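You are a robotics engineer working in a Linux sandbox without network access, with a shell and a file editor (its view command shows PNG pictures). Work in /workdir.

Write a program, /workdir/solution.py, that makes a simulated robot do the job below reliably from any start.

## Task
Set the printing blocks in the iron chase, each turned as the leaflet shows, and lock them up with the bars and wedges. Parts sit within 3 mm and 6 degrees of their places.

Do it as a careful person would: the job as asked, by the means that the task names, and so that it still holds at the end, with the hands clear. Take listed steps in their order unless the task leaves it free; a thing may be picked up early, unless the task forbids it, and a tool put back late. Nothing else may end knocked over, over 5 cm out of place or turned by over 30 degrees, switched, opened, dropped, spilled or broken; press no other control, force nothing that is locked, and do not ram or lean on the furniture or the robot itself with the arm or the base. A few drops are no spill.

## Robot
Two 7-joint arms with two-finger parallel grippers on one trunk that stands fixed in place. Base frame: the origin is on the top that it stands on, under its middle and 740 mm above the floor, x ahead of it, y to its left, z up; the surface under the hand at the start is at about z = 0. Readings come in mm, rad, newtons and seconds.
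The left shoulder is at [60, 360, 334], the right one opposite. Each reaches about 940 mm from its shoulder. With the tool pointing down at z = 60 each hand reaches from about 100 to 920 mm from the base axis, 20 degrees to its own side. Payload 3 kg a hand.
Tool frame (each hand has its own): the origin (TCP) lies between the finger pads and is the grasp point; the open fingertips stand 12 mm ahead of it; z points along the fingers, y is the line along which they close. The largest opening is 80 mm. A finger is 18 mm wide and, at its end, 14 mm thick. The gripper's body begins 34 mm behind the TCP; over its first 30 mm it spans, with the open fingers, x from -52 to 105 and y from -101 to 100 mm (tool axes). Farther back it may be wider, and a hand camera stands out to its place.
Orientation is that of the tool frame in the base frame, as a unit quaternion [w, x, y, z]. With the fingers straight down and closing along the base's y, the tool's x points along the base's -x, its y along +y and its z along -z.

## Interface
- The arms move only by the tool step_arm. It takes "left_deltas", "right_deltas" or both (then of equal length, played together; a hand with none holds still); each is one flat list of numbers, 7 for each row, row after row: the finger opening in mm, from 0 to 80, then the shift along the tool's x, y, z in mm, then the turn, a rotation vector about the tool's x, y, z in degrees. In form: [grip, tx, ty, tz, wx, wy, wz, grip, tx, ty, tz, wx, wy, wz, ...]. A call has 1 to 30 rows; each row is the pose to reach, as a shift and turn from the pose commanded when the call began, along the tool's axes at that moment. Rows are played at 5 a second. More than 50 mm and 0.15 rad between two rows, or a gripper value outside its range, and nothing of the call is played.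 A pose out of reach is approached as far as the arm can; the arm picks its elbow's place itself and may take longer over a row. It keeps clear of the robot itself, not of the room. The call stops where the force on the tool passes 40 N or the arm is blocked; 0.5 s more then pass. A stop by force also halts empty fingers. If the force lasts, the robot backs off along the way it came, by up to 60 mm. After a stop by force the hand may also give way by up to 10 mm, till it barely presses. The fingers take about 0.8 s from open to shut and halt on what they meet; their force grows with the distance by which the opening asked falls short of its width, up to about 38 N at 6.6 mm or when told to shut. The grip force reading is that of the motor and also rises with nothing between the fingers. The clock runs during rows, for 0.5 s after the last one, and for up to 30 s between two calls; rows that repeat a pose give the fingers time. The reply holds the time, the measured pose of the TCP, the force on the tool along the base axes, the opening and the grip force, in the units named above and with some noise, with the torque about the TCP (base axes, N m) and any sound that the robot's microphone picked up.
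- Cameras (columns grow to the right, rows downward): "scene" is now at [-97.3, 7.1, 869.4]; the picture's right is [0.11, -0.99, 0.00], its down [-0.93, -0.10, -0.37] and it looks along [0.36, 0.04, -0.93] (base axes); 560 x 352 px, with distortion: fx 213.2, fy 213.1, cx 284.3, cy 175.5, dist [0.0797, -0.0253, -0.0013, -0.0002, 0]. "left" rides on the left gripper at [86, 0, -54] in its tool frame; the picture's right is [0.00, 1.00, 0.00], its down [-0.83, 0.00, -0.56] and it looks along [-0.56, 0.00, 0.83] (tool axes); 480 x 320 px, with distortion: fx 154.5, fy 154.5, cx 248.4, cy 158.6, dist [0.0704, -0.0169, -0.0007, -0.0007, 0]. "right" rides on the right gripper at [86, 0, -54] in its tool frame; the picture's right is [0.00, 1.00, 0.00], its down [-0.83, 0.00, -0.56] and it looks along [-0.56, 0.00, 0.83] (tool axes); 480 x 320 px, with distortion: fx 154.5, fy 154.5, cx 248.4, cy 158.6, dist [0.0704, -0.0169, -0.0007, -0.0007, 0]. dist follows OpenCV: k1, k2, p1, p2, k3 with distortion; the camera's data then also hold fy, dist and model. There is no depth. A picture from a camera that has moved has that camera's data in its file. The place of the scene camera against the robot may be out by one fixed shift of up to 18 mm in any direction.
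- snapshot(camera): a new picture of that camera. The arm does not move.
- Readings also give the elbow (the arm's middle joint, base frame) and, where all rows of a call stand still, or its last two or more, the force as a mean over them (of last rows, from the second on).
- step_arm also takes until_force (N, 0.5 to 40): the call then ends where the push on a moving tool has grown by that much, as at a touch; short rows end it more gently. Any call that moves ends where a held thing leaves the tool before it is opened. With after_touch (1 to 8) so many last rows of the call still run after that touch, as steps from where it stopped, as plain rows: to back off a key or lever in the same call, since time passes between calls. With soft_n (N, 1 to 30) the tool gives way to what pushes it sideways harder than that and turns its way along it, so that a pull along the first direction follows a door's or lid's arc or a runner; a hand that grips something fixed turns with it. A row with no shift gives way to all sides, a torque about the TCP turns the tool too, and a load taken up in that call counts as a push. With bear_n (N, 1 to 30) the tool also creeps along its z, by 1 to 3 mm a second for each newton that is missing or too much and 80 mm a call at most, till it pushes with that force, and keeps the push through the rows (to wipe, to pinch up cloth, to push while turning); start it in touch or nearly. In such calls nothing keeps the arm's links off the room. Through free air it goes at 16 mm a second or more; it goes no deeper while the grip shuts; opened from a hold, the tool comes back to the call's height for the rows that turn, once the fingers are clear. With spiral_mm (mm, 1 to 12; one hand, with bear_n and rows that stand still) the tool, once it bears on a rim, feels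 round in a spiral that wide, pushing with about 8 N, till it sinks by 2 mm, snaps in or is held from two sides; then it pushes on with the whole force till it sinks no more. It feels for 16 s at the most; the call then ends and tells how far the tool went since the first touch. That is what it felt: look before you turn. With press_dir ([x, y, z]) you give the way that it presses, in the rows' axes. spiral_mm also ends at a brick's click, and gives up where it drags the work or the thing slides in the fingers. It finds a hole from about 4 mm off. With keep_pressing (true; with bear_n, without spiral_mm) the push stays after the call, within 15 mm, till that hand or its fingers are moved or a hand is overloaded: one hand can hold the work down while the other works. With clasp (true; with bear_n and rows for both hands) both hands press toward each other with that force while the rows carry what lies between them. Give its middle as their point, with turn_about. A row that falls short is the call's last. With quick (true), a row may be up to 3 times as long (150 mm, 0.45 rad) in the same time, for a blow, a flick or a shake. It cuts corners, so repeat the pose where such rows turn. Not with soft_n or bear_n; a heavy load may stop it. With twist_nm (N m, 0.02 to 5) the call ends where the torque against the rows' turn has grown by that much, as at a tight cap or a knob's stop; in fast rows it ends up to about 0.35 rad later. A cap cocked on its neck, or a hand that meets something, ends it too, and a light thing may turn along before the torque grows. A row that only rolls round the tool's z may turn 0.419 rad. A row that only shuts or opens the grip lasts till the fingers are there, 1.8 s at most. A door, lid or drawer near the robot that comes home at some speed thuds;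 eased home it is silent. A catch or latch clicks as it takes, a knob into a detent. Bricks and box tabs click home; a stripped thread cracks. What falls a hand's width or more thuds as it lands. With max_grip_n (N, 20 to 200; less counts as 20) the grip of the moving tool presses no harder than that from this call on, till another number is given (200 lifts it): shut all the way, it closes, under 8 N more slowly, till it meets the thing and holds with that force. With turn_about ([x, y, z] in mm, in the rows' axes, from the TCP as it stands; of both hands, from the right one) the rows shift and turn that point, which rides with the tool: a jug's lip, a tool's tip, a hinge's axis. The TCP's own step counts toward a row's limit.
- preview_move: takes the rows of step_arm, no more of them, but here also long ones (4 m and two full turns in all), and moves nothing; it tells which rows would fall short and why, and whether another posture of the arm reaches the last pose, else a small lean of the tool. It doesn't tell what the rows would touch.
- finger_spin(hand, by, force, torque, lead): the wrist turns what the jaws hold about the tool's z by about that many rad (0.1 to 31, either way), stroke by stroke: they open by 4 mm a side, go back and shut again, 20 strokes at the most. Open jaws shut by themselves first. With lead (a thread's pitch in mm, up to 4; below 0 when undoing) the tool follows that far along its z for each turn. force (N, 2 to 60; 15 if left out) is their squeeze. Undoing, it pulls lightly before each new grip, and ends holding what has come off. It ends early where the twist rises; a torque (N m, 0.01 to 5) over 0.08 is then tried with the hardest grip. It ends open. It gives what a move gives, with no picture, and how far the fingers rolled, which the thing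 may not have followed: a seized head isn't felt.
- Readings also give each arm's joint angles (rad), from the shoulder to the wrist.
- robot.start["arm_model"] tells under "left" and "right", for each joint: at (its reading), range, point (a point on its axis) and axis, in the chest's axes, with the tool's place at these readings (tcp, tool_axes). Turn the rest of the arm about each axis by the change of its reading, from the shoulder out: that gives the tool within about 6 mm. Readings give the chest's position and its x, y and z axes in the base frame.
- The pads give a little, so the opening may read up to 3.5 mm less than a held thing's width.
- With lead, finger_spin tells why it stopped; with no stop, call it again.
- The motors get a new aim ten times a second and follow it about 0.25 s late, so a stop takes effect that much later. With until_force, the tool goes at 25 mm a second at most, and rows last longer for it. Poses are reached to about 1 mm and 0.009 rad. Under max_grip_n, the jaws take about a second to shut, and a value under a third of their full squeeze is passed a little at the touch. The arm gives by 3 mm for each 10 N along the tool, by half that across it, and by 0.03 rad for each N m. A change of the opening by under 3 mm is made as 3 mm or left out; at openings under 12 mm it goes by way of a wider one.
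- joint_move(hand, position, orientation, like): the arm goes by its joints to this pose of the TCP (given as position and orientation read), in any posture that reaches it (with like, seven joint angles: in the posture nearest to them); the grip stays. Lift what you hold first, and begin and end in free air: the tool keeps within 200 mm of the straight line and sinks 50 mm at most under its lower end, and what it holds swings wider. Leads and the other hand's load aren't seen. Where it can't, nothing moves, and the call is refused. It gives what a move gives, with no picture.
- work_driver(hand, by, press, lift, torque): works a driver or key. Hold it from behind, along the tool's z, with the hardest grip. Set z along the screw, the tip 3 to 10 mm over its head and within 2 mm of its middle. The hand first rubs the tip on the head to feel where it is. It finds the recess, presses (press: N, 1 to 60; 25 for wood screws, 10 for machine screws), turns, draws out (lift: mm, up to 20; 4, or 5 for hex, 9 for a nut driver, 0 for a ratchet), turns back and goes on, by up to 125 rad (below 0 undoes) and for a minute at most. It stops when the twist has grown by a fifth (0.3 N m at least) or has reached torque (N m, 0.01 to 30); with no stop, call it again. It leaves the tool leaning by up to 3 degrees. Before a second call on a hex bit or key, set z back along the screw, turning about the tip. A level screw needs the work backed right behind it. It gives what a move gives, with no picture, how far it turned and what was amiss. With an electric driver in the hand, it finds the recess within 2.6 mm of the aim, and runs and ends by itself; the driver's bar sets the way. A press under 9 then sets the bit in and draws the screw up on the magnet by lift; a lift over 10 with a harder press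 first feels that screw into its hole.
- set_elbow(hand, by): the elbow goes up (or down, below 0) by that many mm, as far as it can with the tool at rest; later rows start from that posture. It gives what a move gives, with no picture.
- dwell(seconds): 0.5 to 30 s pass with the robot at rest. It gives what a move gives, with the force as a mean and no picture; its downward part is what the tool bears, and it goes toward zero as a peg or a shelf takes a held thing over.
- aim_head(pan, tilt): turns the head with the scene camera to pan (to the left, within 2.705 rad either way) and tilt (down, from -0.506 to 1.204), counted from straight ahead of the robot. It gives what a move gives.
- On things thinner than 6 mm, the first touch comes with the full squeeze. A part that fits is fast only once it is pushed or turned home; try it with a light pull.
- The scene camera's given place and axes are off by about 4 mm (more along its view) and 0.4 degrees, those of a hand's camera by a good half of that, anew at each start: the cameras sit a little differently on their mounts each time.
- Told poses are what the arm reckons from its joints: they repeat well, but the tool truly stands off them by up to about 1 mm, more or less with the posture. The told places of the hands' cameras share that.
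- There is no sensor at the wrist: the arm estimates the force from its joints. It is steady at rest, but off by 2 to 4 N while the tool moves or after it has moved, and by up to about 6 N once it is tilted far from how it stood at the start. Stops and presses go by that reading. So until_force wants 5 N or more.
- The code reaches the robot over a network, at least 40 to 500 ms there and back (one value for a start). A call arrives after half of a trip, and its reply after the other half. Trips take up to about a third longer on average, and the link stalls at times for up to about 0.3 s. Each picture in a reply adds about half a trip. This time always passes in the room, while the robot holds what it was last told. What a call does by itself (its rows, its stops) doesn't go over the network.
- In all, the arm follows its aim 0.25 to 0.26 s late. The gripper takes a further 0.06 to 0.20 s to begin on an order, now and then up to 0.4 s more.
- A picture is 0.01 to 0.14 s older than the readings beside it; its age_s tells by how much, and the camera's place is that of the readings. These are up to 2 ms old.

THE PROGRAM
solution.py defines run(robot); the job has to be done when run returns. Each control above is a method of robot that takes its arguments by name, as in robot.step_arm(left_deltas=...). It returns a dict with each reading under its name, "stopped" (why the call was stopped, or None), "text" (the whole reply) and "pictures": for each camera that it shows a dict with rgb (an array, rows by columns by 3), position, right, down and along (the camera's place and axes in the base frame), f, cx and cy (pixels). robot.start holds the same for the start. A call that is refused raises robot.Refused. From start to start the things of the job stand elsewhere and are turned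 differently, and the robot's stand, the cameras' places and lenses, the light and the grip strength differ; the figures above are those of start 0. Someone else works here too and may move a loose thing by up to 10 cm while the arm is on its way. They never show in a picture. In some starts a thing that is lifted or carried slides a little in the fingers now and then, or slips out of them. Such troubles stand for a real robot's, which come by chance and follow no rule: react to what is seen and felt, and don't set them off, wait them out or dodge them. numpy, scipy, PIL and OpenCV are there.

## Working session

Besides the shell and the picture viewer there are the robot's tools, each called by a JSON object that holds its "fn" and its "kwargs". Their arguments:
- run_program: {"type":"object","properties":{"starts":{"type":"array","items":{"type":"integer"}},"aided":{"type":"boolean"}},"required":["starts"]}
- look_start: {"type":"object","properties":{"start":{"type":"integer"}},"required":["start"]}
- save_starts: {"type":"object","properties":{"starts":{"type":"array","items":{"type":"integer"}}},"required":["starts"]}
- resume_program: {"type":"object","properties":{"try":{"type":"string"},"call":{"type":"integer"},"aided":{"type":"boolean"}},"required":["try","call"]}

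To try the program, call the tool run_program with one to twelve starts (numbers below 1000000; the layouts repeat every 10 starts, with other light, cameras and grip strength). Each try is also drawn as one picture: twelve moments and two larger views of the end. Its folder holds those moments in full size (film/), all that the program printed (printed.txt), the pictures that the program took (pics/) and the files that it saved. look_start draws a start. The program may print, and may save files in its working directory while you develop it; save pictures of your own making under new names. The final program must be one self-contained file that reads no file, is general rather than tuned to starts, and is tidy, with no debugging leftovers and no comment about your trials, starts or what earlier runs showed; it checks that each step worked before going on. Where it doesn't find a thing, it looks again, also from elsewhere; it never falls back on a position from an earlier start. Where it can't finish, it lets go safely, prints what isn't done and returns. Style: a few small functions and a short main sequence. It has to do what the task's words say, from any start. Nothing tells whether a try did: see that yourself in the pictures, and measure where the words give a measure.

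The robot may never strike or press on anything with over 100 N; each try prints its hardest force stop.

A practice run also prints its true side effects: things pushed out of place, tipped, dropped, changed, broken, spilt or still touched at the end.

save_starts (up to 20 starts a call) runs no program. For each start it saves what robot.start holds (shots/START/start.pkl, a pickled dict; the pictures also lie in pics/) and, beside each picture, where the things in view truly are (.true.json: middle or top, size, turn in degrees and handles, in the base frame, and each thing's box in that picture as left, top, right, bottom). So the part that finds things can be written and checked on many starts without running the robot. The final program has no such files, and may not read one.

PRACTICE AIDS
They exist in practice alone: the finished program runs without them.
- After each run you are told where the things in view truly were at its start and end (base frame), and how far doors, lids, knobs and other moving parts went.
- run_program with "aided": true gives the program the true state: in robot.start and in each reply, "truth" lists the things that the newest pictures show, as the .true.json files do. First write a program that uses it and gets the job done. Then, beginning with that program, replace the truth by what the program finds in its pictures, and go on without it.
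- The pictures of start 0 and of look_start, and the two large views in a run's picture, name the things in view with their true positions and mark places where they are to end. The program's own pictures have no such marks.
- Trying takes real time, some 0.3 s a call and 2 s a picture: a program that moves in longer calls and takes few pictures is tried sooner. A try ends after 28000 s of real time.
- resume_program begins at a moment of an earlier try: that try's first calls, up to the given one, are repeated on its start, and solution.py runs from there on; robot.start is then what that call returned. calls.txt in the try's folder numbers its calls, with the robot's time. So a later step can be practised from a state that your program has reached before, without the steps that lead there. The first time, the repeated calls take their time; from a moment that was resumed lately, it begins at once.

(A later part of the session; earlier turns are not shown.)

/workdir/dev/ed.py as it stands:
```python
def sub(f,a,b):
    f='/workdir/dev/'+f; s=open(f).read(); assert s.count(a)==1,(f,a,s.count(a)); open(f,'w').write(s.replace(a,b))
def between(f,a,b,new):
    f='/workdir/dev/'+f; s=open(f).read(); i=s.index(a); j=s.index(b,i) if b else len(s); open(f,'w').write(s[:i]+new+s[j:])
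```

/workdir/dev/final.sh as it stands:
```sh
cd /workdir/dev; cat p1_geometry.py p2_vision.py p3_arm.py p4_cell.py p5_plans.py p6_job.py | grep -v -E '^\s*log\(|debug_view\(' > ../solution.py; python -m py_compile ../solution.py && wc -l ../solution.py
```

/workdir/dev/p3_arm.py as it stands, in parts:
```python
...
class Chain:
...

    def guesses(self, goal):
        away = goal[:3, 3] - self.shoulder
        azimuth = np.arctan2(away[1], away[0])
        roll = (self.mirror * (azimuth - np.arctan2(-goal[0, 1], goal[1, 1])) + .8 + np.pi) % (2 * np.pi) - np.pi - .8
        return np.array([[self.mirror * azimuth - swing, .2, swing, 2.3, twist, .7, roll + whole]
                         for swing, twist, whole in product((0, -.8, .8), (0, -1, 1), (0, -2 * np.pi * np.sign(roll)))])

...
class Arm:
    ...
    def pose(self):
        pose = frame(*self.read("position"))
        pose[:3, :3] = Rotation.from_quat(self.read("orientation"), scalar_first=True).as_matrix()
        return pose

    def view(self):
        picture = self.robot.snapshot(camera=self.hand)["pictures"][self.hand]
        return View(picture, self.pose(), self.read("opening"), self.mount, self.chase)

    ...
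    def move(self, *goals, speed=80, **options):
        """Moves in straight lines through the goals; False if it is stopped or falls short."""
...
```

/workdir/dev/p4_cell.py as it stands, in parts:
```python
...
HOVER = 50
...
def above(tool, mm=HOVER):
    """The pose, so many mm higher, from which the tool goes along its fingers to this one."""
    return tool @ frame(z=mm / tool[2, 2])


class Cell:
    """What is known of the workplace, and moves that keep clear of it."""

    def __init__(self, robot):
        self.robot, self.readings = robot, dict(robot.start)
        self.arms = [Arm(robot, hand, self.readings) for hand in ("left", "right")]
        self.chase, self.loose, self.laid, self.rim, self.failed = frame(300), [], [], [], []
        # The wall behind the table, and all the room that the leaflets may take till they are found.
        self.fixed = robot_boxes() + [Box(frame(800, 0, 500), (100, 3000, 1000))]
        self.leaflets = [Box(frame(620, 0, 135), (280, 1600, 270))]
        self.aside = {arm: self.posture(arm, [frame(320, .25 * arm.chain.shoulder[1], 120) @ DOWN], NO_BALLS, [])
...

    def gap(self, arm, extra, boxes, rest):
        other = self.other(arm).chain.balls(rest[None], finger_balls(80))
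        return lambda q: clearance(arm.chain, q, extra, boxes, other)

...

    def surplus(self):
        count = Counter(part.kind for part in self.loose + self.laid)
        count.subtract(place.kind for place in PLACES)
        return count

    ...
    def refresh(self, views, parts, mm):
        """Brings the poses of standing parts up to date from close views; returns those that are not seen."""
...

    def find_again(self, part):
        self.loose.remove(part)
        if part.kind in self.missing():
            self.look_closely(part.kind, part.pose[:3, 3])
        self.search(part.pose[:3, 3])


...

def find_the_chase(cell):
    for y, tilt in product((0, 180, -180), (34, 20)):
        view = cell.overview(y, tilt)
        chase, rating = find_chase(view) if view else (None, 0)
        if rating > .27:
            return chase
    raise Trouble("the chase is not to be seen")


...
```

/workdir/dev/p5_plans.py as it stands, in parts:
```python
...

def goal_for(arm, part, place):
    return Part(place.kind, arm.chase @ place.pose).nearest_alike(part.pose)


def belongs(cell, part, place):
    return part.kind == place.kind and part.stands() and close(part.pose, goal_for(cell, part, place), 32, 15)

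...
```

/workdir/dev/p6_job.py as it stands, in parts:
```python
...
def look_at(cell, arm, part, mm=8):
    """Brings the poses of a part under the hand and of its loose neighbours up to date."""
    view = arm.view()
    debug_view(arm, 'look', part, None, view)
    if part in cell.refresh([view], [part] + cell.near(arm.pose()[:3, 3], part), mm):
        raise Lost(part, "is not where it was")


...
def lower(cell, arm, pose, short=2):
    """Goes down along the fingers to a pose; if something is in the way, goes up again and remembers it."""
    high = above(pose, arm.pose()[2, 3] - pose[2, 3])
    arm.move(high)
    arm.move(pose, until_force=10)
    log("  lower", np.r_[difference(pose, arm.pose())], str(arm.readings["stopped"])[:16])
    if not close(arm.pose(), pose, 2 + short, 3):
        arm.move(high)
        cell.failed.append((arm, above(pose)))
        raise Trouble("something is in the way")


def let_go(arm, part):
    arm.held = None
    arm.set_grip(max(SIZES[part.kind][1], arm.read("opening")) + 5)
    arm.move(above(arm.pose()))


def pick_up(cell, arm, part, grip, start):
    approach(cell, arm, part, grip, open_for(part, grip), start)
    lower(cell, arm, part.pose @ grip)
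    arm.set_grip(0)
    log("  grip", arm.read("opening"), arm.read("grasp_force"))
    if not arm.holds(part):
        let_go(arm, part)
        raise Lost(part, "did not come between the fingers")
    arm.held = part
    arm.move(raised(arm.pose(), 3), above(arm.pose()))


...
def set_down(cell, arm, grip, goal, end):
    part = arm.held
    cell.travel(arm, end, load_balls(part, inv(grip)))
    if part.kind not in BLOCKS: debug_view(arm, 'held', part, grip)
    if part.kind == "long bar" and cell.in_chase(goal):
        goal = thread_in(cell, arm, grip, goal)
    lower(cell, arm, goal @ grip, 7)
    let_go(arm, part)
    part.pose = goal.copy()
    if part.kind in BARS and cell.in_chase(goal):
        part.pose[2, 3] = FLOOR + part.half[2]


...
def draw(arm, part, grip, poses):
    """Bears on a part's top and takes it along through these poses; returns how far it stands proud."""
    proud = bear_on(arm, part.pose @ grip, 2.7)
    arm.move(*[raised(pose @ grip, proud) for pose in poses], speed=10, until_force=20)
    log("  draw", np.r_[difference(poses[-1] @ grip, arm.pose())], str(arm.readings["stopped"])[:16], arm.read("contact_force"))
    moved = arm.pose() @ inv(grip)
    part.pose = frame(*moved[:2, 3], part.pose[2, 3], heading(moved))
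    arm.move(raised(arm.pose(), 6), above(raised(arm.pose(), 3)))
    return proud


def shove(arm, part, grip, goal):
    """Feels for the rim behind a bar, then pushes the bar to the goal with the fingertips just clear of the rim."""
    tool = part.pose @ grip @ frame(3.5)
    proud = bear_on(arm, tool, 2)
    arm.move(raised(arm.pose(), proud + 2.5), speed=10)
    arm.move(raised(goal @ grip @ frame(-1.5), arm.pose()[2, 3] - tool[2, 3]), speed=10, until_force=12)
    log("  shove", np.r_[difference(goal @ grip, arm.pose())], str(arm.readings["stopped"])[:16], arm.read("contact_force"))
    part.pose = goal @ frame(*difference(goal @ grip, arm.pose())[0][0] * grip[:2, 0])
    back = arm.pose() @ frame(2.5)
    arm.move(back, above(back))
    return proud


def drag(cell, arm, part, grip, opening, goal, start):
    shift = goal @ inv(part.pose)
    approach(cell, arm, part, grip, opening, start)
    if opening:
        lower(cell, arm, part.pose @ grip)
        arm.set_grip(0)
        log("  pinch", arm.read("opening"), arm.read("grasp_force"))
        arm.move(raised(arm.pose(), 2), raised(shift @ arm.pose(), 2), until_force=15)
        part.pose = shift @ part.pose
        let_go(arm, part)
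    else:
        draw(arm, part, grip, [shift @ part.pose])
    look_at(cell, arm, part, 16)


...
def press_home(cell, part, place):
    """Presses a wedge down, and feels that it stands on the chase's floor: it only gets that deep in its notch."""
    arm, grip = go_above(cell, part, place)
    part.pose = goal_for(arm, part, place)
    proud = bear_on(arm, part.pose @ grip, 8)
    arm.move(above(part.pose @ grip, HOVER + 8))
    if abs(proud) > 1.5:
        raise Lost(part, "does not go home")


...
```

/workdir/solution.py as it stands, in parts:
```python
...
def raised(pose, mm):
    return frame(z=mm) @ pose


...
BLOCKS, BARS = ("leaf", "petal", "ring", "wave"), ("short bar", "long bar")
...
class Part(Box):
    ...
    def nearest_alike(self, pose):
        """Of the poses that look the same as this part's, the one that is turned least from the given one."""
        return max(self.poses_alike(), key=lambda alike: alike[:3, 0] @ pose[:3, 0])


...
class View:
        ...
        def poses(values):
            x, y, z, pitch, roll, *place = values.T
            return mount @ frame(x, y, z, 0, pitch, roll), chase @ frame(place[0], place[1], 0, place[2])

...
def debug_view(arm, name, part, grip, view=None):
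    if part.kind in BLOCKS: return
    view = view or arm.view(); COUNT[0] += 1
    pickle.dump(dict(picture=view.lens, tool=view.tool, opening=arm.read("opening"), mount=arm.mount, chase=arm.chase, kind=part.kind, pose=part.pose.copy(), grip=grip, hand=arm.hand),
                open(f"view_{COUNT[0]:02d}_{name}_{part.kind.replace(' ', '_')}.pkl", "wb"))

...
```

```bash
cd /workdir/dev; cat > /tmp/e.py <<'E'
from ed import *
sub('p6_job.py','''def let_go(arm, part):''','''def rise(arm, *poses):
    """Goes up through these poses, and goes on if a jolt stops the hand as it comes free."""
    if not arm.move(*poses):
        arm.move(poses[-1])


def let_go(arm, part):''')
sub('p6_job.py','''    arm.move(above(arm.pose()))
''','''    rise(arm, above(arm.pose()))
''')
sub('p6_job.py','''    arm.move(raised(arm.pose(), 3), above(arm.pose()))''','''    rise(arm, raised(arm.pose(), 3), above(arm.pose()))''')
sub('p6_job.py','''    arm.move(raised(arm.pose(), 6), above(raised(arm.pose(), 3)))''','''    rise(arm, raised(arm.pose(), 6), above(raised(arm.pose(), 3)))''')
sub('p6_job.py','''    arm.move(back, above(back))''','''    rise(arm, back, above(back))''')
sub('p6_job.py','''    arm.move(above(part.pose @ grip, HOVER + 8))''','''    rise(arm, above(part.pose @ grip, HOVER + 8))''')
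sub('p6_job.py','''        arm.move(high)
        cell.failed''','''        rise(arm, high)
        cell.failed''')
sub('p6_job.py','''    view = arm.view()
    debug_view(arm, 'look', part, None, view)
    if part in cell.refresh([view], [part]''','''    if part in cell.refresh([arm.view()], [part]''')
sub('p6_job.py','''    if part.kind not in BLOCKS: debug_view(arm, 'held', part, grip)
''','')
sub('p6_job.py','''def pick_up(cell, arm, part, grip, start):
''','''def pick_up(cell, arm, part, grip, start):
    """Grips a part and lifts it. From then on, each reply is checked for whether it is still held."""
''')
sub('p6_job.py','''def drag(cell, arm, part, grip, opening, goal, start):
''','''def drag(cell, arm, part, grip, opening, goal, start):
    """Draws a part over the table toward the goal, and looks where it has got to."""
''')
sub('p4_cell.py','''    def surplus(self):
''','''    def surplus(self):
        """For each kind, how many more parts are known than the job has."""
''')
sub('p4_cell.py','''    def find_again(self, part):
''','''    def find_again(self, part):
        """Forgets where a part was and looks for it, first close to there."""
''')
sub('p4_cell.py','''def find_the_chase(cell):
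''','''def find_the_chase(cell):
    """Looks from one place after another till the chase is seen."""
''')
sub('p5_plans.py','''def goal_for(arm, part, place):
    return Part(place.kind, arm.chase @ place.pose).nearest_alike(part.pose)


def belongs(cell, part, place):
''','''def goal_for(reckoner, part, place):
    """A part's pose at a place, by the chase's pose as an arm, one of its views or the cell has it."""
    return Part(place.kind, reckoner.chase @ place.pose).nearest_alike(part.pose)


def belongs(cell, part, place):
    """Whether a part stands at or beside a place of its kind, turned the right way."""
''')
sub('p3_arm.py','''    def guesses(self, goal):
''','''    def guesses(self, goal):
        """Rough postures from which to solve for a goal."""
''')
sub('p4_cell.py','''    def gap(self, arm, extra, boxes, rest):
''','''    def gap(self, arm, extra, boxes, rest):
        """A function that tells how clear this arm's postures are while the other arm is in the posture rest."""
''')
sub('p4_cell.py','''    """What is known of the workplace, and moves that keep clear of it."""
''','''    """What is known of the workplace, and moves that keep clear of it. Tool poses that failed aren't tried again."""
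''')
E
PYTHONPATH=. python /tmp/e.py; sh final.sh; awk 'length>120{print FNR": "length}' ../solution.py; grep -n -i -E "log\(|debug|open\(|pickle|start [0-9]|truth" ../solution.py | grep -v "np.log" | head; sed -n '/^# -* handling/,$p' ../solution.py
```

```text
1569 ../solution.py
# ---------------------------------------------------------------- handling

def look_at(cell, arm, part, mm=8):
    """Brings the poses of a part under the hand and of its loose neighbours up to date."""
    if part in cell.refresh([arm.view()], [part] + cell.near(arm.pose()[:3, 3], part), mm):
        raise Lost(part, "is not where it was")


def approach(cell, arm, part, grip, opening, start):
    """Takes the hand above a part, and looks where exactly it lies and whether there is still room to get at it."""
    arm.set_grip(opening)
    cell.travel(arm, start)
    try:
        look_at(cell, arm, part)
        if reach(cell, arm, part, part.pose @ grip, opening, margin=0, guess=arm.read("joint angles")) is None:
            raise Trouble(f"there is no room to get at the {part.kind} this way")
    except Trouble:
        cell.failed.append((arm, arm.pose()))
        raise


def lower(cell, arm, pose, short=2):
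    """Goes down along the fingers to a pose; if something is in the way, goes up again and remembers it."""
    high = above(pose, arm.pose()[2, 3] - pose[2, 3])
    arm.move(high)
    arm.move(pose, until_force=10)
    if not close(arm.pose(), pose, 2 + short, 3):
        rise(arm, high)
        cell.failed.append((arm, above(pose)))
        raise Trouble("something is in the way")


def rise(arm, *poses):
    """Goes up through these poses, and goes on if a jolt stops the hand as it comes free."""
    if not arm.move(*poses):
        arm.move(poses[-1])


def let_go(arm, part):
    arm.held = None
    arm.set_grip(max(SIZES[part.kind][1], arm.read("opening")) + 5)
    rise(arm, above(arm.pose()))


def pick_up(cell, arm, part, grip, start):
    """Grips a part and lifts it. From then on, each reply is checked for whether it is still held."""
    approach(cell, arm, part, grip, open_for(part, grip), start)
    lower(cell, arm, part.pose @ grip)
    arm.set_grip(0)
    if not arm.holds(part):
        let_go(arm, part)
        raise Lost(part, "did not come between the fingers")
    arm.held = part
    rise(arm, raised(arm.pose(), 3), above(arm.pose()))


def thread_in(cell, arm, grip, goal):
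    """Dips one end of the long bar into the chase and feels for the wall; returns its pose between the walls."""
    lower(cell, arm, goal @ frame(-4, 0, 5, pitch=4) @ grip, 5)
    arm.move(goal @ frame(5, 0, 5, pitch=4) @ grip, speed=5, until_force=7)
    along = (inv(goal) @ arm.pose() @ inv(grip))[0, 3]
    return goal @ frame(along - .8)


def set_down(cell, arm, grip, goal, end):
    part = arm.held
    cell.travel(arm, end, load_balls(part, inv(grip)))
    if part.kind == "long bar" and cell.in_chase(goal):
        goal = thread_in(cell, arm, grip, goal)
    lower(cell, arm, goal @ grip, 7)
    let_go(arm, part)
    part.pose = goal.copy()
    if part.kind in BARS and cell.in_chase(goal):
        part.pose[2, 3] = FLOOR + part.half[2]


def put_back(cell, arm, grip, start):
    """Sets the held part down where it came from, or else gently where it is."""
    part = arm.held
    try:
        set_down(cell, arm, grip, part.pose, start)
    finally:
        if arm.held:
            arm.move(raised(arm.pose(), TIP - arm.pose()[2, 3]), until_force=8)
            part.pose = arm.pose() @ inv(grip)
            let_go(arm, part)


def carry(cell, arm, part, grip, goal, start, end):
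    """Takes a part to the goal; if that fails, puts it back."""
    pick_up(cell, arm, part, grip, start)
    try:
        set_down(cell, arm, grip, goal, end)
    finally:
        if arm.held:
            put_back(cell, arm, grip, start)


def bear_on(arm, tool, mm):
    """Sets the shut fingertips down at a pose and aims so many mm deeper; returns how far over the pose they stay."""
    arm.move(above(tool, arm.pose()[2, 3] - tool[2, 3]))
    arm.move(raised(tool, 3), until_force=10)
    aim = raised(arm.pose(), -3 - mm)
    for _ in range(3):
        arm.move(aim, speed=6, until_force=26)
        if "limit" not in str(arm.readings["stopped"]):
            break
    return arm.pose()[2, 3] - tool[2, 3]


def draw(arm, part, grip, poses):
    """Bears on a part's top and takes it along through these poses; returns how far it stands proud."""
    proud = bear_on(arm, part.pose @ grip, 2.7)
    arm.move(*[raised(pose @ grip, proud) for pose in poses], speed=10, until_force=20)
    moved = arm.pose() @ inv(grip)
    part.pose = frame(*moved[:2, 3], part.pose[2, 3], heading(moved))
    rise(arm, raised(arm.pose(), 6), above(raised(arm.pose(), 3)))
    return proud


def shove(arm, part, grip, goal):
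    """Feels for the rim behind a bar, then pushes the bar to the goal with the fingertips just clear of the rim."""
    tool = part.pose @ grip @ frame(3.5)
    proud = bear_on(arm, tool, 2)
    arm.move(raised(arm.pose(), proud + 2.5), speed=10)
    arm.move(raised(goal @ grip @ frame(-1.5), arm.pose()[2, 3] - tool[2, 3]), speed=10, until_force=12)
    part.pose = goal @ frame(*difference(goal @ grip, arm.pose())[0][0] * grip[:2, 0])
    back = arm.pose() @ frame(2.5)
    rise(arm, back, above(back))
    return proud


def drag(cell, arm, part, grip, opening, goal, start):
    """Draws a part over the table toward the goal, and looks where it has got to."""
    shift = goal @ inv(part.pose)
    approach(cell, arm, part, grip, opening, start)
    if opening:
        lower(cell, arm, part.pose @ grip)
        arm.set_grip(0)
        arm.move(raised(arm.pose(), 2), raised(shift @ arm.pose(), 2), until_force=15)
        part.pose = shift @ part.pose
        let_go(arm, part)
    else:
        draw(arm, part, grip, [shift @ part.pose])
    look_at(cell, arm, part, 16)


def working_poses(place):
    """Where the shut fingertips work on a part at this place: on its top, or behind a bar with the camera outside."""
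    if place.kind not in BARS:
        return [place.pose @ touch(place.kind, turn=turn) for turn in (0, 90, 180, 270)]
    x, y = place.pose[:2, 1] * np.sign(place.pose[:2, 1].sum())
    return [frame(*place.pose[:2, 3] - (16 * x, 16 * y), RIM, 90 * y) @ DOWN @ frame(z=-TIP)]


def go_above(cell, part, place):
    """Takes the nearest hand that can work a part home above it; returns the arm and the tool's pose on the part."""
    alike = place.nearest_alike(inv(cell.chase) @ part.pose)
    ways = product(cell.arms, [inv(alike) @ tool for tool in working_poses(place)])
    for arm, grip in sorted(ways, key=lambda way: np.linalg.norm(np.r_[difference(way[0].pose(), part.pose @ way[1])])):
        tools = [above(part.pose @ grip), part.pose @ grip, goal_for(arm, part, place) @ grip]
        q = cell.posture(arm, tools, NO_BALLS, cell.boxes(part), margin=0)
        if q is not None:
            arm.set_grip(0)
            cell.travel(arm, q)
            return arm, grip
    raise Trouble(f"no hand gets above the {part.kind}")


def slide_home(cell, part, place):
    """Slides a block or bar that lies beside its place till it is seen to sit there."""
    part.pose[2, 3] = place.pose[2, 3]
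    arm, grip = go_above(cell, part, place)
    goal, toward = goal_for(arm, part, place), arm.chase[:2, :2] @ homeward(part.kind)
    proud = 0
    for tolerance in (1.5, 1.5, 2, 2.5):
        look_at(cell, arm, part)
        # The short bar goes the rest of its way lengthwise when the long one is pushed against its end.
        lengthwise = frame(difference(goal, part.pose)[0][0] * (part.kind in BARS))
        if proud < 2 and close(part.pose, goal @ lengthwise, tolerance, 2.5):
            return
        if part.kind in BLOCKS:
            proud = draw(arm, part, grip, [frame(*toward * mm) @ goal for mm in (-1, 2.2)])
        else:
            proud = shove(arm, part, grip, goal)
    raise Trouble(f"the {part.kind} does not go home")


def press_home(cell, part, place):
    """Presses a wedge down, and feels that it stands on the chase's floor: it only gets that deep in its notch."""
    arm, grip = go_above(cell, part, place)
    part.pose = goal_for(arm, part, place)
    proud = bear_on(arm, part.pose @ grip, 8)
    rise(arm, above(part.pose @ grip, HOVER + 8))
    if abs(proud) > 1.5:
        raise Lost(part, "does not go home")


# ---------------------------------------------------------------- the job's sequence

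def advance(cell, place):
    """Does the next step toward filling a place; True once it is filled."""
    for part in cell.loose:
        if belongs(cell, part, place):
            (press_home if part.kind == "wedge" else slide_home)(cell, part, place)
            cell.loose.remove(part)
            cell.laid.append(part)
            return True
    step = next(steps(cell, place), None)
    if step is None:
        cell.loose, cell.failed = [part for part in cell.loose if part not in due(cell, place)], []
        cell.search(cell.chase[:3, 3])
        step = next(steps(cell, place), None)
    if step is None:
        raise Stuck(f"no {place.kind} can be reached")
    fallen = not step.part.stands()
    (carry if isinstance(step, Carry) else drag)(cell, *step)
    if fallen:
        cell.find_again(step.part)
    return False


def fill(cell, place):
    """Gets a part of the right kind to sit at this place."""
    for _ in range(16):
        try:
            if advance(cell, place):
                return
        except Trouble as trouble:
            print(f"Trying again: {trouble}.")
            if isinstance(trouble, Lost):
                cell.find_again(trouble.part)
    raise Stuck(f"a {place.kind} could not be set")


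def sits(cell, view, part):
    """Whether a view shows a laid part at its place."""
    goal = next(goal_for(view, part, place) for place in PLACES if belongs(cell, part, place))
    seen = measure([view], part.kind, goal, cell.boxes(part), (3, 3, 4))
    return seen.rating > 1 and close(seen.pose, goal, 2.5, 4)


def inspect(cell):
    """Looks down at the laid parts from one side after another; those not seen at their places count as loose."""
    doubtful = list(cell.laid)
    for turn, first in product((0, 90, -90, 180), cell.laid):
        view = first in doubtful and cell.view_from(frame(*first.pose[:2, 3], 130, turn) @ frame(40) @ DOWN)
        if view:
            doubtful = [part for part in doubtful if not sits(cell, view, part)]
    cell.laid = [part for part in cell.laid if part not in doubtful]
    cell.loose += doubtful


def lay(cell, kinds):
    """Fills the places of these kinds in the leaflet's order, looks the work over and mends what is amiss."""
    for place in unfilled(cell, kinds):
        fill(cell, place)
    inspect(cell)
    for place in unfilled(cell, kinds):
        fill(cell, place)


def run(robot):
    cell = Cell(robot)
    try:
        survey(cell)
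        lay(cell, BLOCKS)
        lay(cell, BLOCKS + BARS)
        lay(cell, BLOCKS + BARS + ("wedge",))
    except (Trouble, Stuck, robot.Refused) as trouble:
        print(f"Not done: {trouble}. Still to set: {', '.join(place.kind for place in unfilled(cell, SIZES))}.")
    for arm in cell.arms:
        cell.swing(arm, arm.chain.parked(cell.chase[:3, 3]))
```

{"fn": "run_program", "kwargs": {"starts": [101,212,323,434,545,656,767,878,989,1000]}}

```text
start 101: the program ran to its end; ended at 1054 s after 533 calls; force stops 0; side effects: none; picture: runs/034_start101/film.png
truly, at the start (base frame, mm): green leaf block middle [175.0, 246.0, 14.0], turned 81.0 degrees; red petal block middle [260.0, -225.0, 14.0], turned -23.0 degrees; red petal block middle [290.0, 314.0, 14.0], turned 34.0 degrees; green leaf block middle [36.0, -212.0, 14.0], turned -45.0 degrees; purple ring block middle [148.0, -244.0, 14.0], turned -151.0 degrees; red petal block middle [340.0, -120.0, 14.0], turned 47.0 degrees; purple ring block middle [444.0, 252.0, 14.0], turned 59.0 degrees; blue wave block middle [305.0, 469.0, 14.0], turned 94.0 degrees; blue wave block middle [368.0, -320.0, 14.0], turned -106.0 degrees; blue wave block middle [462.0, 10.0, 14.0], turned 170.0 degrees; blue wave block middle [453.0, 115.0, 14.0], turned -89.0 degrees; short locking bar middle [473.0, -111.0, 7.0], turned 51.0 degrees; long locking bar middle [434.0, 443.0, 7.0], turned 85.0 degrees; brown wedge middle [111.0, -61.0, 13.0], turned 130.0 degrees; brown wedge middle [343.0, -241.0, 13.0], turned -63.0 degrees; brown wedge middle [93.0, 21.0, 13.0], turned 24.0 degrees
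truly, at the end (base frame, mm): green leaf block middle [371.0, 43.0, 20.0], turned 0.0 degrees; red petal block middle [326.0, 133.0, 20.0], turned 0.0 degrees; red petal block middle [371.0, 133.0, 20.0], turned -90.0 degrees; green leaf block middle [371.0, 178.0, 20.0], turned 0.0 degrees; purple ring block middle [326.0, 43.0, 20.0], turned -180.0 degrees; red petal block middle [326.0, 88.0, 20.0], turned 90.0 degrees; red petal block middle [371.0, 88.0, 20.0], turned -180.0 degrees; purple ring block middle [326.0, 178.0, 20.0], turned 90.0 degrees; blue wave block middle [281.0, 43.0, 20.0], turned -90.0 degrees; blue wave block middle [281.0, 88.0, 20.0], turned -90.0 degrees; blue wave block middle [281.0, 133.0, 20.0], turned -90.0 degrees; blue wave block middle [281.0, 178.0, 20.0], turned -90.0 degrees; short locking bar middle [326.0, 13.0, 13.0], turned 0.0 degrees; long locking bar middle [252.0, 90.0, 13.0], turned -90.0 degrees; brown wedge middle [229.0, 154.0, 19.0], turned 90.0 degrees; brown wedge middle [229.0, 65.0, 19.0], turned -90.0 degrees

start 212: the program ran to its end; ended at 845 s after 487 calls; force stops 0; side effects: none; picture: runs/034_start212/film.png
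truly, at the start (base frame, mm): green leaf block middle [454.0, -47.0, 14.0], turned 128.0 degrees; red petal block middle [224.0, -284.0, 14.0], turned -80.0 degrees; red petal block middle [159.0, 22.0, 14.0], turned 150.0 degrees; green leaf block middle [337.0, -168.0, 14.0], turned -103.0 degrees; purple ring block middle [152.0, -97.0, 14.0], turned -151.0 degrees; red petal block middle [240.0, 334.0, 14.0], turned -105.0 degrees; red petal block middle [77.0, -178.0, 14.0], turned 32.0 degrees; purple ring block middle [192.0, 141.0, 14.0], turned 121.0 degrees; blue wave block middle [-1.0, 205.0, 14.0], turned -145.0 degrees; blue wave block middle [203.0, -202.0, 14.0], turned 170.0 degrees; blue wave block middle [279.0, -360.0, 14.0], turned -105.0 degrees; blue wave block middle [223.0, 447.0, 14.0], turned 69.0 degrees; short locking bar middle [467.0, -194.0, 7.0], turned -99.0 degrees; long locking bar middle [399.0, 291.0, 7.0], turned 72.0 degrees; brown wedge middle [424.0, -480.0, 13.0], turned -8.0 degrees; brown wedge middle [306.0, -244.0, 13.0], turned 14.0 degrees
truly, at the end (base frame, mm): green leaf block middle [372.0, -58.0, 20.0], turned 90.0 degrees; red petal block middle [372.0, 33.0, 20.0], turned -90.0 degrees; red petal block middle [327.0, -13.0, 20.0], turned 90.0 degrees; green leaf block middle [372.0, 78.0, 20.0], turned -90.0 degrees; purple ring block middle [327.0, -58.0, 20.0], turned -90.0 degrees; red petal block middle [372.0, -13.0, 20.0], turned -180.0 degrees; red petal block middle [327.0, 32.0, 20.0], turned 0.0 degrees; purple ring block middle [327.0, 77.0, 20.0], turned 90.0 degrees; blue wave block middle [282.0, -58.0, 20.0], turned -90.0 degrees; blue wave block middle [282.0, 77.0, 20.0], turned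 -90.0 degrees; blue wave block middle [282.0, 32.0, 20.0], turned -90.0 degrees; blue wave block middle [282.0, -13.0, 20.0], turned -90.0 degrees; short locking bar middle [326.0, -87.0, 13.0], turned 180.0 degrees; long locking bar middle [252.0, -10.0, 13.0], turned 90.0 degrees; brown wedge middle [229.0, 55.0, 19.0], turned 91.0 degrees; brown wedge middle [228.0, -36.0, 19.0], turned 0.0 degrees
Trying again: the left arm finds no way.

start 323: the program ran to its end; ended at 1208 s after 643 calls; force stops 0; side effects: none; picture: runs/034_start323/film.png
truly, at the start (base frame, mm): green leaf block middle [283.0, 482.0, 14.0], turned 97.0 degrees; red petal block middle [273.0, -55.0, 14.0], turned 124.0 degrees; red petal block middle [276.0, 588.0, 14.0], turned 113.0 degrees; green leaf block middle [132.0, 245.0, 14.0], turned 92.0 degrees; purple ring block middle [9.0, -161.0, 14.0], turned -62.0 degrees; red petal block middle [136.0, 43.0, 14.0], turned 152.0 degrees; purple ring block middle [379.0, 416.0, 14.0], turned 90.0 degrees; blue wave block middle [379.0, 493.0, 14.0], turned 41.0 degrees; blue wave block middle [262.0, -141.0, 14.0], turned -4.0 degrees; blue wave block middle [193.0, -34.0, 14.0], turned 76.0 degrees; blue wave block middle [377.0, 572.0, 14.0], turned 31.0 degrees; short locking bar middle [409.0, -79.0, 7.0], turned 90.0 degrees; long locking bar middle [442.0, 228.0, 7.0], turned 81.0 degrees; brown wedge middle [323.0, 18.0, 13.0], turned -103.0 degrees; brown wedge middle [121.0, -131.0, 13.0], turned 12.0 degrees; brown wedge middle [452.0, 46.0, 13.0], turned -108.0 degrees
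truly, at the end (base frame, mm): green leaf block middle [371.0, 143.0, 20.0], turned 0.0 degrees; red petal block middle [371.0, 233.0, 20.0], turned -90.0 degrees; red petal block middle [371.0, 188.0, 20.0], turned -180.0 degrees; green leaf block middle [371.0, 278.0, 20.0], turned 90.0 degrees; purple ring block middle [326.0, 278.0, 20.0], turned -90.0 degrees; red petal block middle [326.0, 233.0, 20.0], turned 0.0 degrees; red petal block middle [326.0, 188.0, 20.0], turned 90.0 degrees; purple ring block middle [326.0, 142.0, 20.0], turned 0.0 degrees; blue wave block middle [281.0, 143.0, 20.0], turned -90.0 degrees; blue wave block middle [281.0, 233.0, 20.0], turned -90.0 degrees; blue wave block middle [281.0, 278.0, 20.0], turned -90.0 degrees; blue wave block middle [281.0, 188.0, 20.0], turned -90.0 degrees; short locking bar middle [326.0, 113.0, 13.0], turned 180.0 degrees; long locking bar middle [252.0, 190.0, 13.0], turned 90.0 degrees; brown wedge middle [229.0, 165.0, 19.0], turned 0.0 degrees; brown wedge middle [326.0, 89.0, 19.0], turned 90.0 degrees
Trying again: the left arm finds no way.
Trying again: a petal slipped out of the fingers.
Trying again: a wave slipped out of the fingers.
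Trying again: a wedge slipped out of the fingers.

start 434: the program ran to its end; ended at 1088 s after 576 calls; force stops 0; side effects: none; picture: runs/034_start434/film.png
truly, at the start (base frame, mm): green leaf block middle [461.0, 322.0, 14.0], turned -51.0 degrees; red petal block middle [470.0, 15.0, 14.0], turned -97.0 degrees; red petal block middle [180.0, 360.0, 14.0], turned 124.0 degrees; green leaf block middle [382.0, -223.0, 14.0], turned 176.0 degrees; purple ring block middle [150.0, -101.0, 14.0], turned 141.0 degrees; red petal block middle [242.0, 475.0, 14.0], turned 70.0 degrees; red petal block middle [91.0, 175.0, 14.0], turned -40.0 degrees; purple ring block middle [50.0, 546.0, 14.0], turned 93.0 degrees; blue wave block middle [302.0, 349.0, 14.0], turned -16.0 degrees; blue wave block middle [215.0, -189.0, 14.0], turned 1.0 degrees; blue wave block middle [469.0, -173.0, 14.0], turned -97.0 degrees; blue wave block middle [173.0, 279.0, 14.0], turned 104.0 degrees; short locking bar middle [384.0, -101.0, 7.0], turned -88.0 degrees; long locking bar middle [383.0, 502.0, 7.0], turned -81.0 degrees; brown wedge middle [464.0, 92.0, 13.0], turned -152.0 degrees; brown wedge middle [456.0, 194.0, 13.0], turned 87.0 degrees
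truly, at the end (base frame, mm): green leaf block middle [372.0, 278.0, 20.0], turned -90.0 degrees; red petal block middle [372.0, 233.0, 20.0], turned -90.0 degrees; red petal block middle [327.0, 188.0, 20.0], turned 90.0 degrees; green leaf block middle [372.0, 143.0, 20.0], turned -90.0 degrees; purple ring block middle [327.0, 143.0, 20.0], turned 180.0 degrees; red petal block middle [327.0, 233.0, 20.0], turned 0.0 degrees; red petal block middle [372.0, 188.0, 20.0], turned 180.0 degrees; purple ring block middle [327.0, 278.0, 20.0], turned -90.0 degrees; blue wave block middle [282.0, 232.0, 20.0], turned -90.0 degrees; blue wave block middle [282.0, 187.0, 20.0], turned -90.0 degrees; blue wave block middle [282.0, 277.0, 20.0], turned -90.0 degrees; blue wave block middle [282.0, 142.0, 20.0], turned -90.0 degrees; short locking bar middle [326.0, 113.0, 13.0], turned 0.0 degrees; long locking bar middle [252.0, 189.0, 13.0], turned 90.0 degrees; brown wedge middle [229.0, 254.0, 19.0], turned -90.0 degrees; brown wedge middle [229.0, 164.0, 19.0], turned 90.0 degrees
Trying again: the left arm finds no way.
Trying again: a wave is not where it was.
Trying again: there is no room to get at the wave this way.

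start 545: the program ran to its end; ended at 1105 s after 566 calls; force stops 1, the hardest at 41 N; side effects: none; picture: runs/034_start545/film.png
truly, at the start (base frame, mm): green leaf block middle [161.0, 81.0, 14.0], turned -95.0 degrees; red petal block middle [300.0, -409.0, 14.0], turned 180.0 degrees; red petal block middle [194.0, 248.0, 14.0], turned 173.0 degrees; green leaf block middle [444.0, -224.0, 14.0], turned -5.0 degrees; purple ring block middle [228.0, -264.0, 14.0], turned 88.0 degrees; red petal block middle [442.0, -106.0, 14.0], turned 116.0 degrees; red petal block middle [458.0, -550.0, 14.0], turned 88.0 degrees; purple ring block middle [319.0, 78.0, 14.0], turned -19.0 degrees; blue wave block middle [359.0, 367.0, 14.0], turned -19.0 degrees; blue wave block middle [70.0, -142.0, 14.0], turned -172.0 degrees; blue wave block middle [239.0, 116.0, 14.0], turned 52.0 degrees; short locking bar middle [362.0, -302.0, 7.0], turned 115.0 degrees; long locking bar middle [455.0, 54.0, 7.0], turned -93.0 degrees; brown wedge middle [417.0, -465.0, 13.0], turned -20.0 degrees; brown wedge middle [96.0, -205.0, 13.0], turned 5.0 degrees; brown wedge middle [293.0, -505.0, 13.0], turned 161.0 degrees
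truly, at the end (base frame, mm): green leaf block middle [372.0, -157.0, 20.0], turned -180.0 degrees; red petal block middle [327.0, -112.0, 20.0], turned 90.0 degrees; red petal block middle [327.0, -67.0, 20.0], turned 0.0 degrees; green leaf block middle [372.0, -22.0, 20.0], turned 0.0 degrees; purple ring block middle [327.0, -157.0, 20.0], turned 90.0 degrees; red petal block middle [372.0, -112.0, 20.0], turned -180.0 degrees; red petal block middle [372.0, -67.0, 20.0], turned -90.0 degrees; purple ring block middle [327.0, -22.0, 20.0], turned 0.0 degrees; blue wave block middle [282.0, -67.0, 20.0], turned -90.0 degrees; blue wave block middle [282.0, -157.0, 20.0], turned -90.0 degrees; blue wave block middle [282.0, -112.0, 20.0], turned -90.0 degrees; blue wave block middle [282.0, -22.0, 20.0], turned -90.0 degrees; short locking bar middle [326.0, -187.0, 13.0], turned -180.0 degrees; long locking bar middle [252.0, -110.0, 13.0], turned -90.0 degrees; brown wedge middle [229.0, -46.0, 19.0], turned 90.0 degrees; brown wedge middle [326.0, -209.0, 19.0], turned 0.0 degrees
Trying again: a petal slipped out of the fingers.
Trying again: a petal slipped out of the fingers.
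Trying again: a long bar slipped out of the fingers.

start 656: the program ran to its end; ended at 892 s after 509 calls; force stops 2, the hardest at 40 N; side effects: none; picture: runs/034_start656/film.png
truly, at the start (base frame, mm): green leaf block middle [448.0, 90.0, 14.0], turned -120.0 degrees; red petal block middle [165.0, -128.0, 14.0], turned -16.0 degrees; red petal block middle [104.0, 198.0, 14.0], turned -110.0 degrees; green leaf block middle [435.0, -6.0, 14.0], turned -2.0 degrees; purple ring block middle [210.0, -343.0, 14.0], turned -98.0 degrees; red petal block middle [192.0, 389.0, 14.0], turned 64.0 degrees; red petal block middle [38.0, -185.0, 14.0], turned -99.0 degrees; purple ring block middle [201.0, 264.0, 14.0], turned 148.0 degrees; blue wave block middle [151.0, 20.0, 14.0], turned 119.0 degrees; blue wave block middle [170.0, -248.0, 14.0], turned -55.0 degrees; blue wave block middle [366.0, -169.0, 14.0], turned 77.0 degrees; blue wave block middle [273.0, 356.0, 14.0], turned 155.0 degrees; short locking bar middle [448.0, -433.0, 7.0], turned -71.0 degrees; long locking bar middle [423.0, 278.0, 7.0], turned 60.0 degrees; brown wedge middle [402.0, -289.0, 13.0], turned -97.0 degrees; brown wedge middle [230.0, -164.0, 13.0], turned 159.0 degrees
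truly, at the end (base frame, mm): green leaf block middle [372.0, -57.0, 20.0], turned -180.0 degrees; red petal block middle [371.0, 33.0, 20.0], turned -90.0 degrees; red petal block middle [372.0, -12.0, 20.0], turned -180.0 degrees; green leaf block middle [371.0, 78.0, 20.0], turned 0.0 degrees; purple ring block middle [326.0, 78.0, 20.0], turned -90.0 degrees; red petal block middle [326.0, -12.0, 20.0], turned 90.0 degrees; red petal block middle [326.0, 33.0, 20.0], turned 0.0 degrees; purple ring block middle [327.0, -57.0, 20.0], turned 90.0 degrees; blue wave block middle [281.0, -12.0, 20.0], turned -90.0 degrees; blue wave block middle [282.0, -57.0, 20.0], turned -90.0 degrees; blue wave block middle [281.0, 78.0, 20.0], turned -90.0 degrees; blue wave block middle [281.0, 33.0, 20.0], turned -90.0 degrees; short locking bar middle [326.0, -87.0, 13.0], turned 0.0 degrees; long locking bar middle [252.0, -10.0, 13.0], turned 90.0 degrees; brown wedge middle [229.0, -35.0, 19.0], turned -90.0 degrees; brown wedge middle [326.0, -109.0, 19.0], turned 180.0 degrees
Trying again: a ring is not where it was.

start 767: the program ran to its end; ended at 1132 s after 633 calls; force stops 1, the hardest at 41 N; side effects: none; picture: runs/034_start767/film.png
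truly, at the start (base frame, mm): green leaf block middle [164.0, 189.0, 14.0], turned -35.0 degrees; red petal block middle [239.0, -361.0, 14.0], turned -29.0 degrees; red petal block middle [134.0, 21.0, 14.0], turned 132.0 degrees; green leaf block middle [341.0, -256.0, 14.0], turned 96.0 degrees; purple ring block middle [201.0, -262.0, 14.0], turned 70.0 degrees; red petal block middle [438.0, 95.0, 14.0], turned -174.0 degrees; red petal block middle [104.0, -66.0, 14.0], turned 70.0 degrees; purple ring block middle [325.0, 159.0, 14.0], turned -63.0 degrees; blue wave block middle [408.0, 191.0, 14.0], turned -77.0 degrees; blue wave block middle [262.0, -433.0, 14.0], turned 180.0 degrees; blue wave block middle [200.0, -170.0, 14.0], turned -84.0 degrees; blue wave block middle [216.0, 329.0, 14.0], turned -153.0 degrees; short locking bar middle [497.0, 31.0, 7.0], turned -87.0 degrees; long locking bar middle [270.0, 405.0, 7.0], turned -172.0 degrees; brown wedge middle [515.0, -442.0, 13.0], turned 51.0 degrees; brown wedge middle [438.0, -170.0, 13.0], turned 19.0 degrees
truly, at the end (base frame, mm): green leaf block middle [371.0, 78.0, 20.0], turned -90.0 degrees; red petal block middle [372.0, -12.0, 20.0], turned -180.0 degrees; red petal block middle [327.0, -12.0, 20.0], turned 90.0 degrees; green leaf block middle [372.0, -57.0, 20.0], turned 90.0 degrees; purple ring block middle [327.0, -57.0, 20.0], turned 90.0 degrees; red petal block middle [371.0, 33.0, 20.0], turned -90.0 degrees; red petal block middle [326.0, 33.0, 20.0], turned 0.0 degrees; purple ring block middle [326.0, 78.0, 20.0], turned -90.0 degrees; blue wave block middle [281.0, 78.0, 20.0], turned -90.0 degrees; blue wave block middle [282.0, -12.0, 20.0], turned -90.0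 degrees; blue wave block middle [281.0, 33.0, 20.0], turned -90.0 degrees; blue wave block middle [282.0, -57.0, 20.0], turned -90.0 degrees; short locking bar middle [326.0, -87.0, 13.0], turned 180.0 degrees; long locking bar middle [252.0, -10.0, 13.0], turned -90.0 degrees; brown wedge middle [229.0, 55.0, 19.0], turned -179.0 degrees; brown wedge middle [326.0, -110.0, 19.0], turned 0.0 degrees
Trying again: a petal is not where it was.
Trying again: a petal slipped out of the fingers.
Trying again: a wave is not where it was.
Trying again: a wave slipped out of the fingers.

start 878: the program ran to its end; ended at 852 s after 489 calls; force stops 0; side effects: none; picture: runs/034_start878/film.png
truly, at the start (base frame, mm): green leaf block middle [312.0, 390.0, 14.0], turned 39.0 degrees; red petal block middle [303.0, -163.0, 14.0], turned -65.0 degrees; red petal block middle [150.0, 117.0, 14.0], turned 163.0 degrees; green leaf block middle [264.0, -286.0, 14.0], turned -48.0 degrees; purple ring block middle [164.0, -74.0, 14.0], turned -23.0 degrees; red petal block middle [441.0, -8.0, 14.0], turned 101.0 degrees; blue wave block middle [428.0, 380.0, 14.0], turned 83.0 degrees; blue wave block middle [437.0, -150.0, 14.0], turned 89.0 degrees; blue wave block middle [455.0, 94.0, 14.0], turned -106.0 degrees; blue wave block middle [463.0, 477.0, 14.0], turned 122.0 degrees; short locking bar middle [521.0, -235.0, 7.0], turned 174.0 degrees; long locking bar middle [374.0, 454.0, 7.0], turned -90.0 degrees; brown wedge middle [440.0, 239.0, 13.0], turned -7.0 degrees; brown wedge middle [63.0, -98.0, 13.0], turned 53.0 degrees; brown wedge middle [395.0, -218.0, 13.0], turned -138.0 degrees; pattern leaflet middle [620.0, 390.0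, 133.0], turned -90.0 degrees
truly, at the end (base frame, mm): green leaf block middle [371.0, 143.0, 20.0], turned 0.0 degrees; red petal block middle [371.0, 188.0, 20.0], turned -180.0 degrees; red petal block middle [326.0, 233.0, 20.0], turned 0.0 degrees; green leaf block middle [371.0, 278.0, 20.0], turned 90.0 degrees; purple ring block middle [326.0, 143.0, 20.0], turned 0.0 degrees; red petal block middle [326.0, 188.0, 20.0], turned 90.0 degrees; red petal block middle [371.0, 233.0, 20.0], turned -90.0 degrees; purple ring block middle [326.0, 278.0, 20.0], turned 90.0 degrees; blue wave block middle [281.0, 143.0, 20.0], turned -90.0 degrees; blue wave block middle [281.0, 233.0, 20.0], turned -90.0 degrees; blue wave block middle [281.0, 278.0, 20.0], turned -90.0 degrees; blue wave block middle [281.0, 188.0, 20.0], turned -90.0 degrees; short locking bar middle [326.0, 113.0, 13.0], turned 180.0 degrees; long locking bar middle [252.0, 190.0, 13.0], turned 90.0 degrees; brown wedge middle [229.0, 255.0, 19.0], turned 0.0 degrees; brown wedge middle [326.0, 90.0, 19.0], turned 0.0 degrees
Trying again: there is no room to get at the long bar this way.

start 989: the program ran to its end; ended at 1015 s after 567 calls; force stops 0; side effects: none; picture: runs/034_start989/film.png
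truly, at the start (base frame, mm): green leaf block middle [381.0, 424.0, 14.0], turned 148.0 degrees; red petal block middle [457.0, 230.0, 14.0], turned 106.0 degrees; green leaf block middle [380.0, -275.0, 14.0], turned 46.0 degrees; purple ring block middle [467.0, -161.0, 14.0], turned -179.0 degrees; red petal block middle [342.0, 666.0, 14.0], turned 171.0 degrees; red petal block middle [238.0, -90.0, 14.0], turned -6.0 degrees; purple ring block middle [464.0, 340.0, 14.0], turned 123.0 degrees; blue wave block middle [227.0, 371.0, 14.0], turned -139.0 degrees; blue wave block middle [253.0, 29.0, 14.0], turned 80.0 degrees; blue wave block middle [174.0, 63.0, 14.0], turned -73.0 degrees; short locking bar middle [400.0, -111.0, 7.0], turned -92.0 degrees; brown wedge middle [167.0, 244.0, 13.0], turned 24.0 degrees; brown wedge middle [326.0, -80.0, 13.0], turned -156.0 degrees; brown wedge middle [451.0, -229.0, 13.0], turned 73.0 degrees; pattern leaflet middle [620.0, 390.0, 133.0], turned -90.0 degrees; layout card middle [619.0, -52.0, 115.0], turned -91.0 degrees
truly, at the end (base frame, mm): green leaf block middle [371.0, 143.0, 20.0], turned 90.0 degrees; red petal block middle [371.0, 233.0, 20.0], turned -90.0 degrees; red petal block middle [326.0, 188.0, 20.0], turned 90.0 degrees; green leaf block middle [371.0, 278.0, 20.0], turned 90.0 degrees; purple ring block middle [326.0, 278.0, 20.0], turned -180.0 degrees; red petal block middle [371.0, 188.0, 20.0], turned -180.0 degrees; red petal block middle [326.0, 233.0, 20.0], turned 0.0 degrees; purple ring block middle [326.0, 143.0, 20.0], turned 90.0 degrees; blue wave block middle [281.0, 188.0, 20.0], turned -90.0 degrees; blue wave block middle [281.0, 233.0, 20.0], turned -90.0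 degrees; blue wave block middle [281.0, 278.0, 20.0], turned -90.0 degrees; blue wave block middle [281.0, 143.0, 20.0], turned -90.0 degrees; short locking bar middle [326.0, 113.0, 13.0], turned 0.0 degrees; long locking bar middle [252.0, 190.0, 13.0], turned 90.0 degrees; brown wedge middle [326.0, 90.0, 19.0], turned 0.0 degrees; brown wedge middle [228.0, 254.0, 19.0], turned -90.0 degrees
Trying again: a petal slipped out of the fingers.
Trying again: a long bar is not where it was.
Trying again: a wedge is not where it was.

start 1000: the program ran to its end; ended at 1107 s after 570 calls; force stops 1, the hardest at 40 N; side effects: none; picture: runs/034_start1000/film.png
truly, at the start (base frame, mm): green leaf block middle [407.0, 393.0, 14.0], turned -132.0 degrees; red petal block middle [497.0, -308.0, 14.0], turned -100.0 degrees; red petal block middle [24.0, 199.0, 14.0], turned -13.0 degrees; green leaf block middle [120.0, -73.0, 14.0], turned 20.0 degrees; purple ring block middle [203.0, -173.0, 14.0], turned 117.0 degrees; red petal block middle [103.0, 154.0, 14.0], turned 142.0 degrees; red petal block middle [251.0, -264.0, 14.0], turned -37.0 degrees; blue wave block middle [336.0, 561.0, 14.0], turned -88.0 degrees; blue wave block middle [453.0, -143.0, 14.0], turned 13.0 degrees; blue wave block middle [232.0, -58.0, 14.0], turned 17.0 degrees; blue wave block middle [218.0, 369.0, 14.0], turned -4.0 degrees; short locking bar middle [303.0, -157.0, 7.0], turned -133.0 degrees; long locking bar middle [356.0, 470.0, 7.0], turned 174.0 degrees; brown wedge middle [403.0, 297.0, 13.0], turned 17.0 degrees; brown wedge middle [457.0, 105.0, 13.0], turned 99.0 degrees; brown wedge middle [128.0, -259.0, 13.0], turned -157.0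 degrees
truly, at the end (base frame, mm): green leaf block middle [371.0, 228.0, 20.0], turned 180.0 degrees; red petal block middle [371.0, 183.0, 20.0], turned -90.0 degrees; red petal block middle [326.0, 138.0, 20.0], turned 90.0 degrees; green leaf block middle [371.0, 93.0, 20.0], turned 0.0 degrees; purple ring block middle [327.0, 228.0, 20.0], turned 90.0 degrees; red petal block middle [326.0, 183.0, 20.0], turned 0.0 degrees; red petal block middle [371.0, 138.0, 20.0], turned 180.0 degrees; purple ring block middle [326.0, 93.0, 20.0], turned -90.0 degrees; blue wave block middle [281.0, 138.0, 20.0], turned -90.0 degrees; blue wave block middle [282.0, 228.0, 20.0], turned -90.0 degrees; blue wave block middle [281.0, 183.0, 20.0], turned -90.0 degrees; blue wave block middle [281.0, 93.0, 20.0], turned -90.0 degrees; short locking bar middle [326.0, 63.0, 13.0], turned -180.0 degrees; long locking bar middle [252.0, 140.0, 13.0], turned -90.0 degrees; brown wedge middle [230.0, 114.0, 19.0], turned 90.0 degrees; brown wedge middle [229.0, 205.0, 19.0], turned 90.0 degrees
Trying again: a wave slipped out of the fingers.
```

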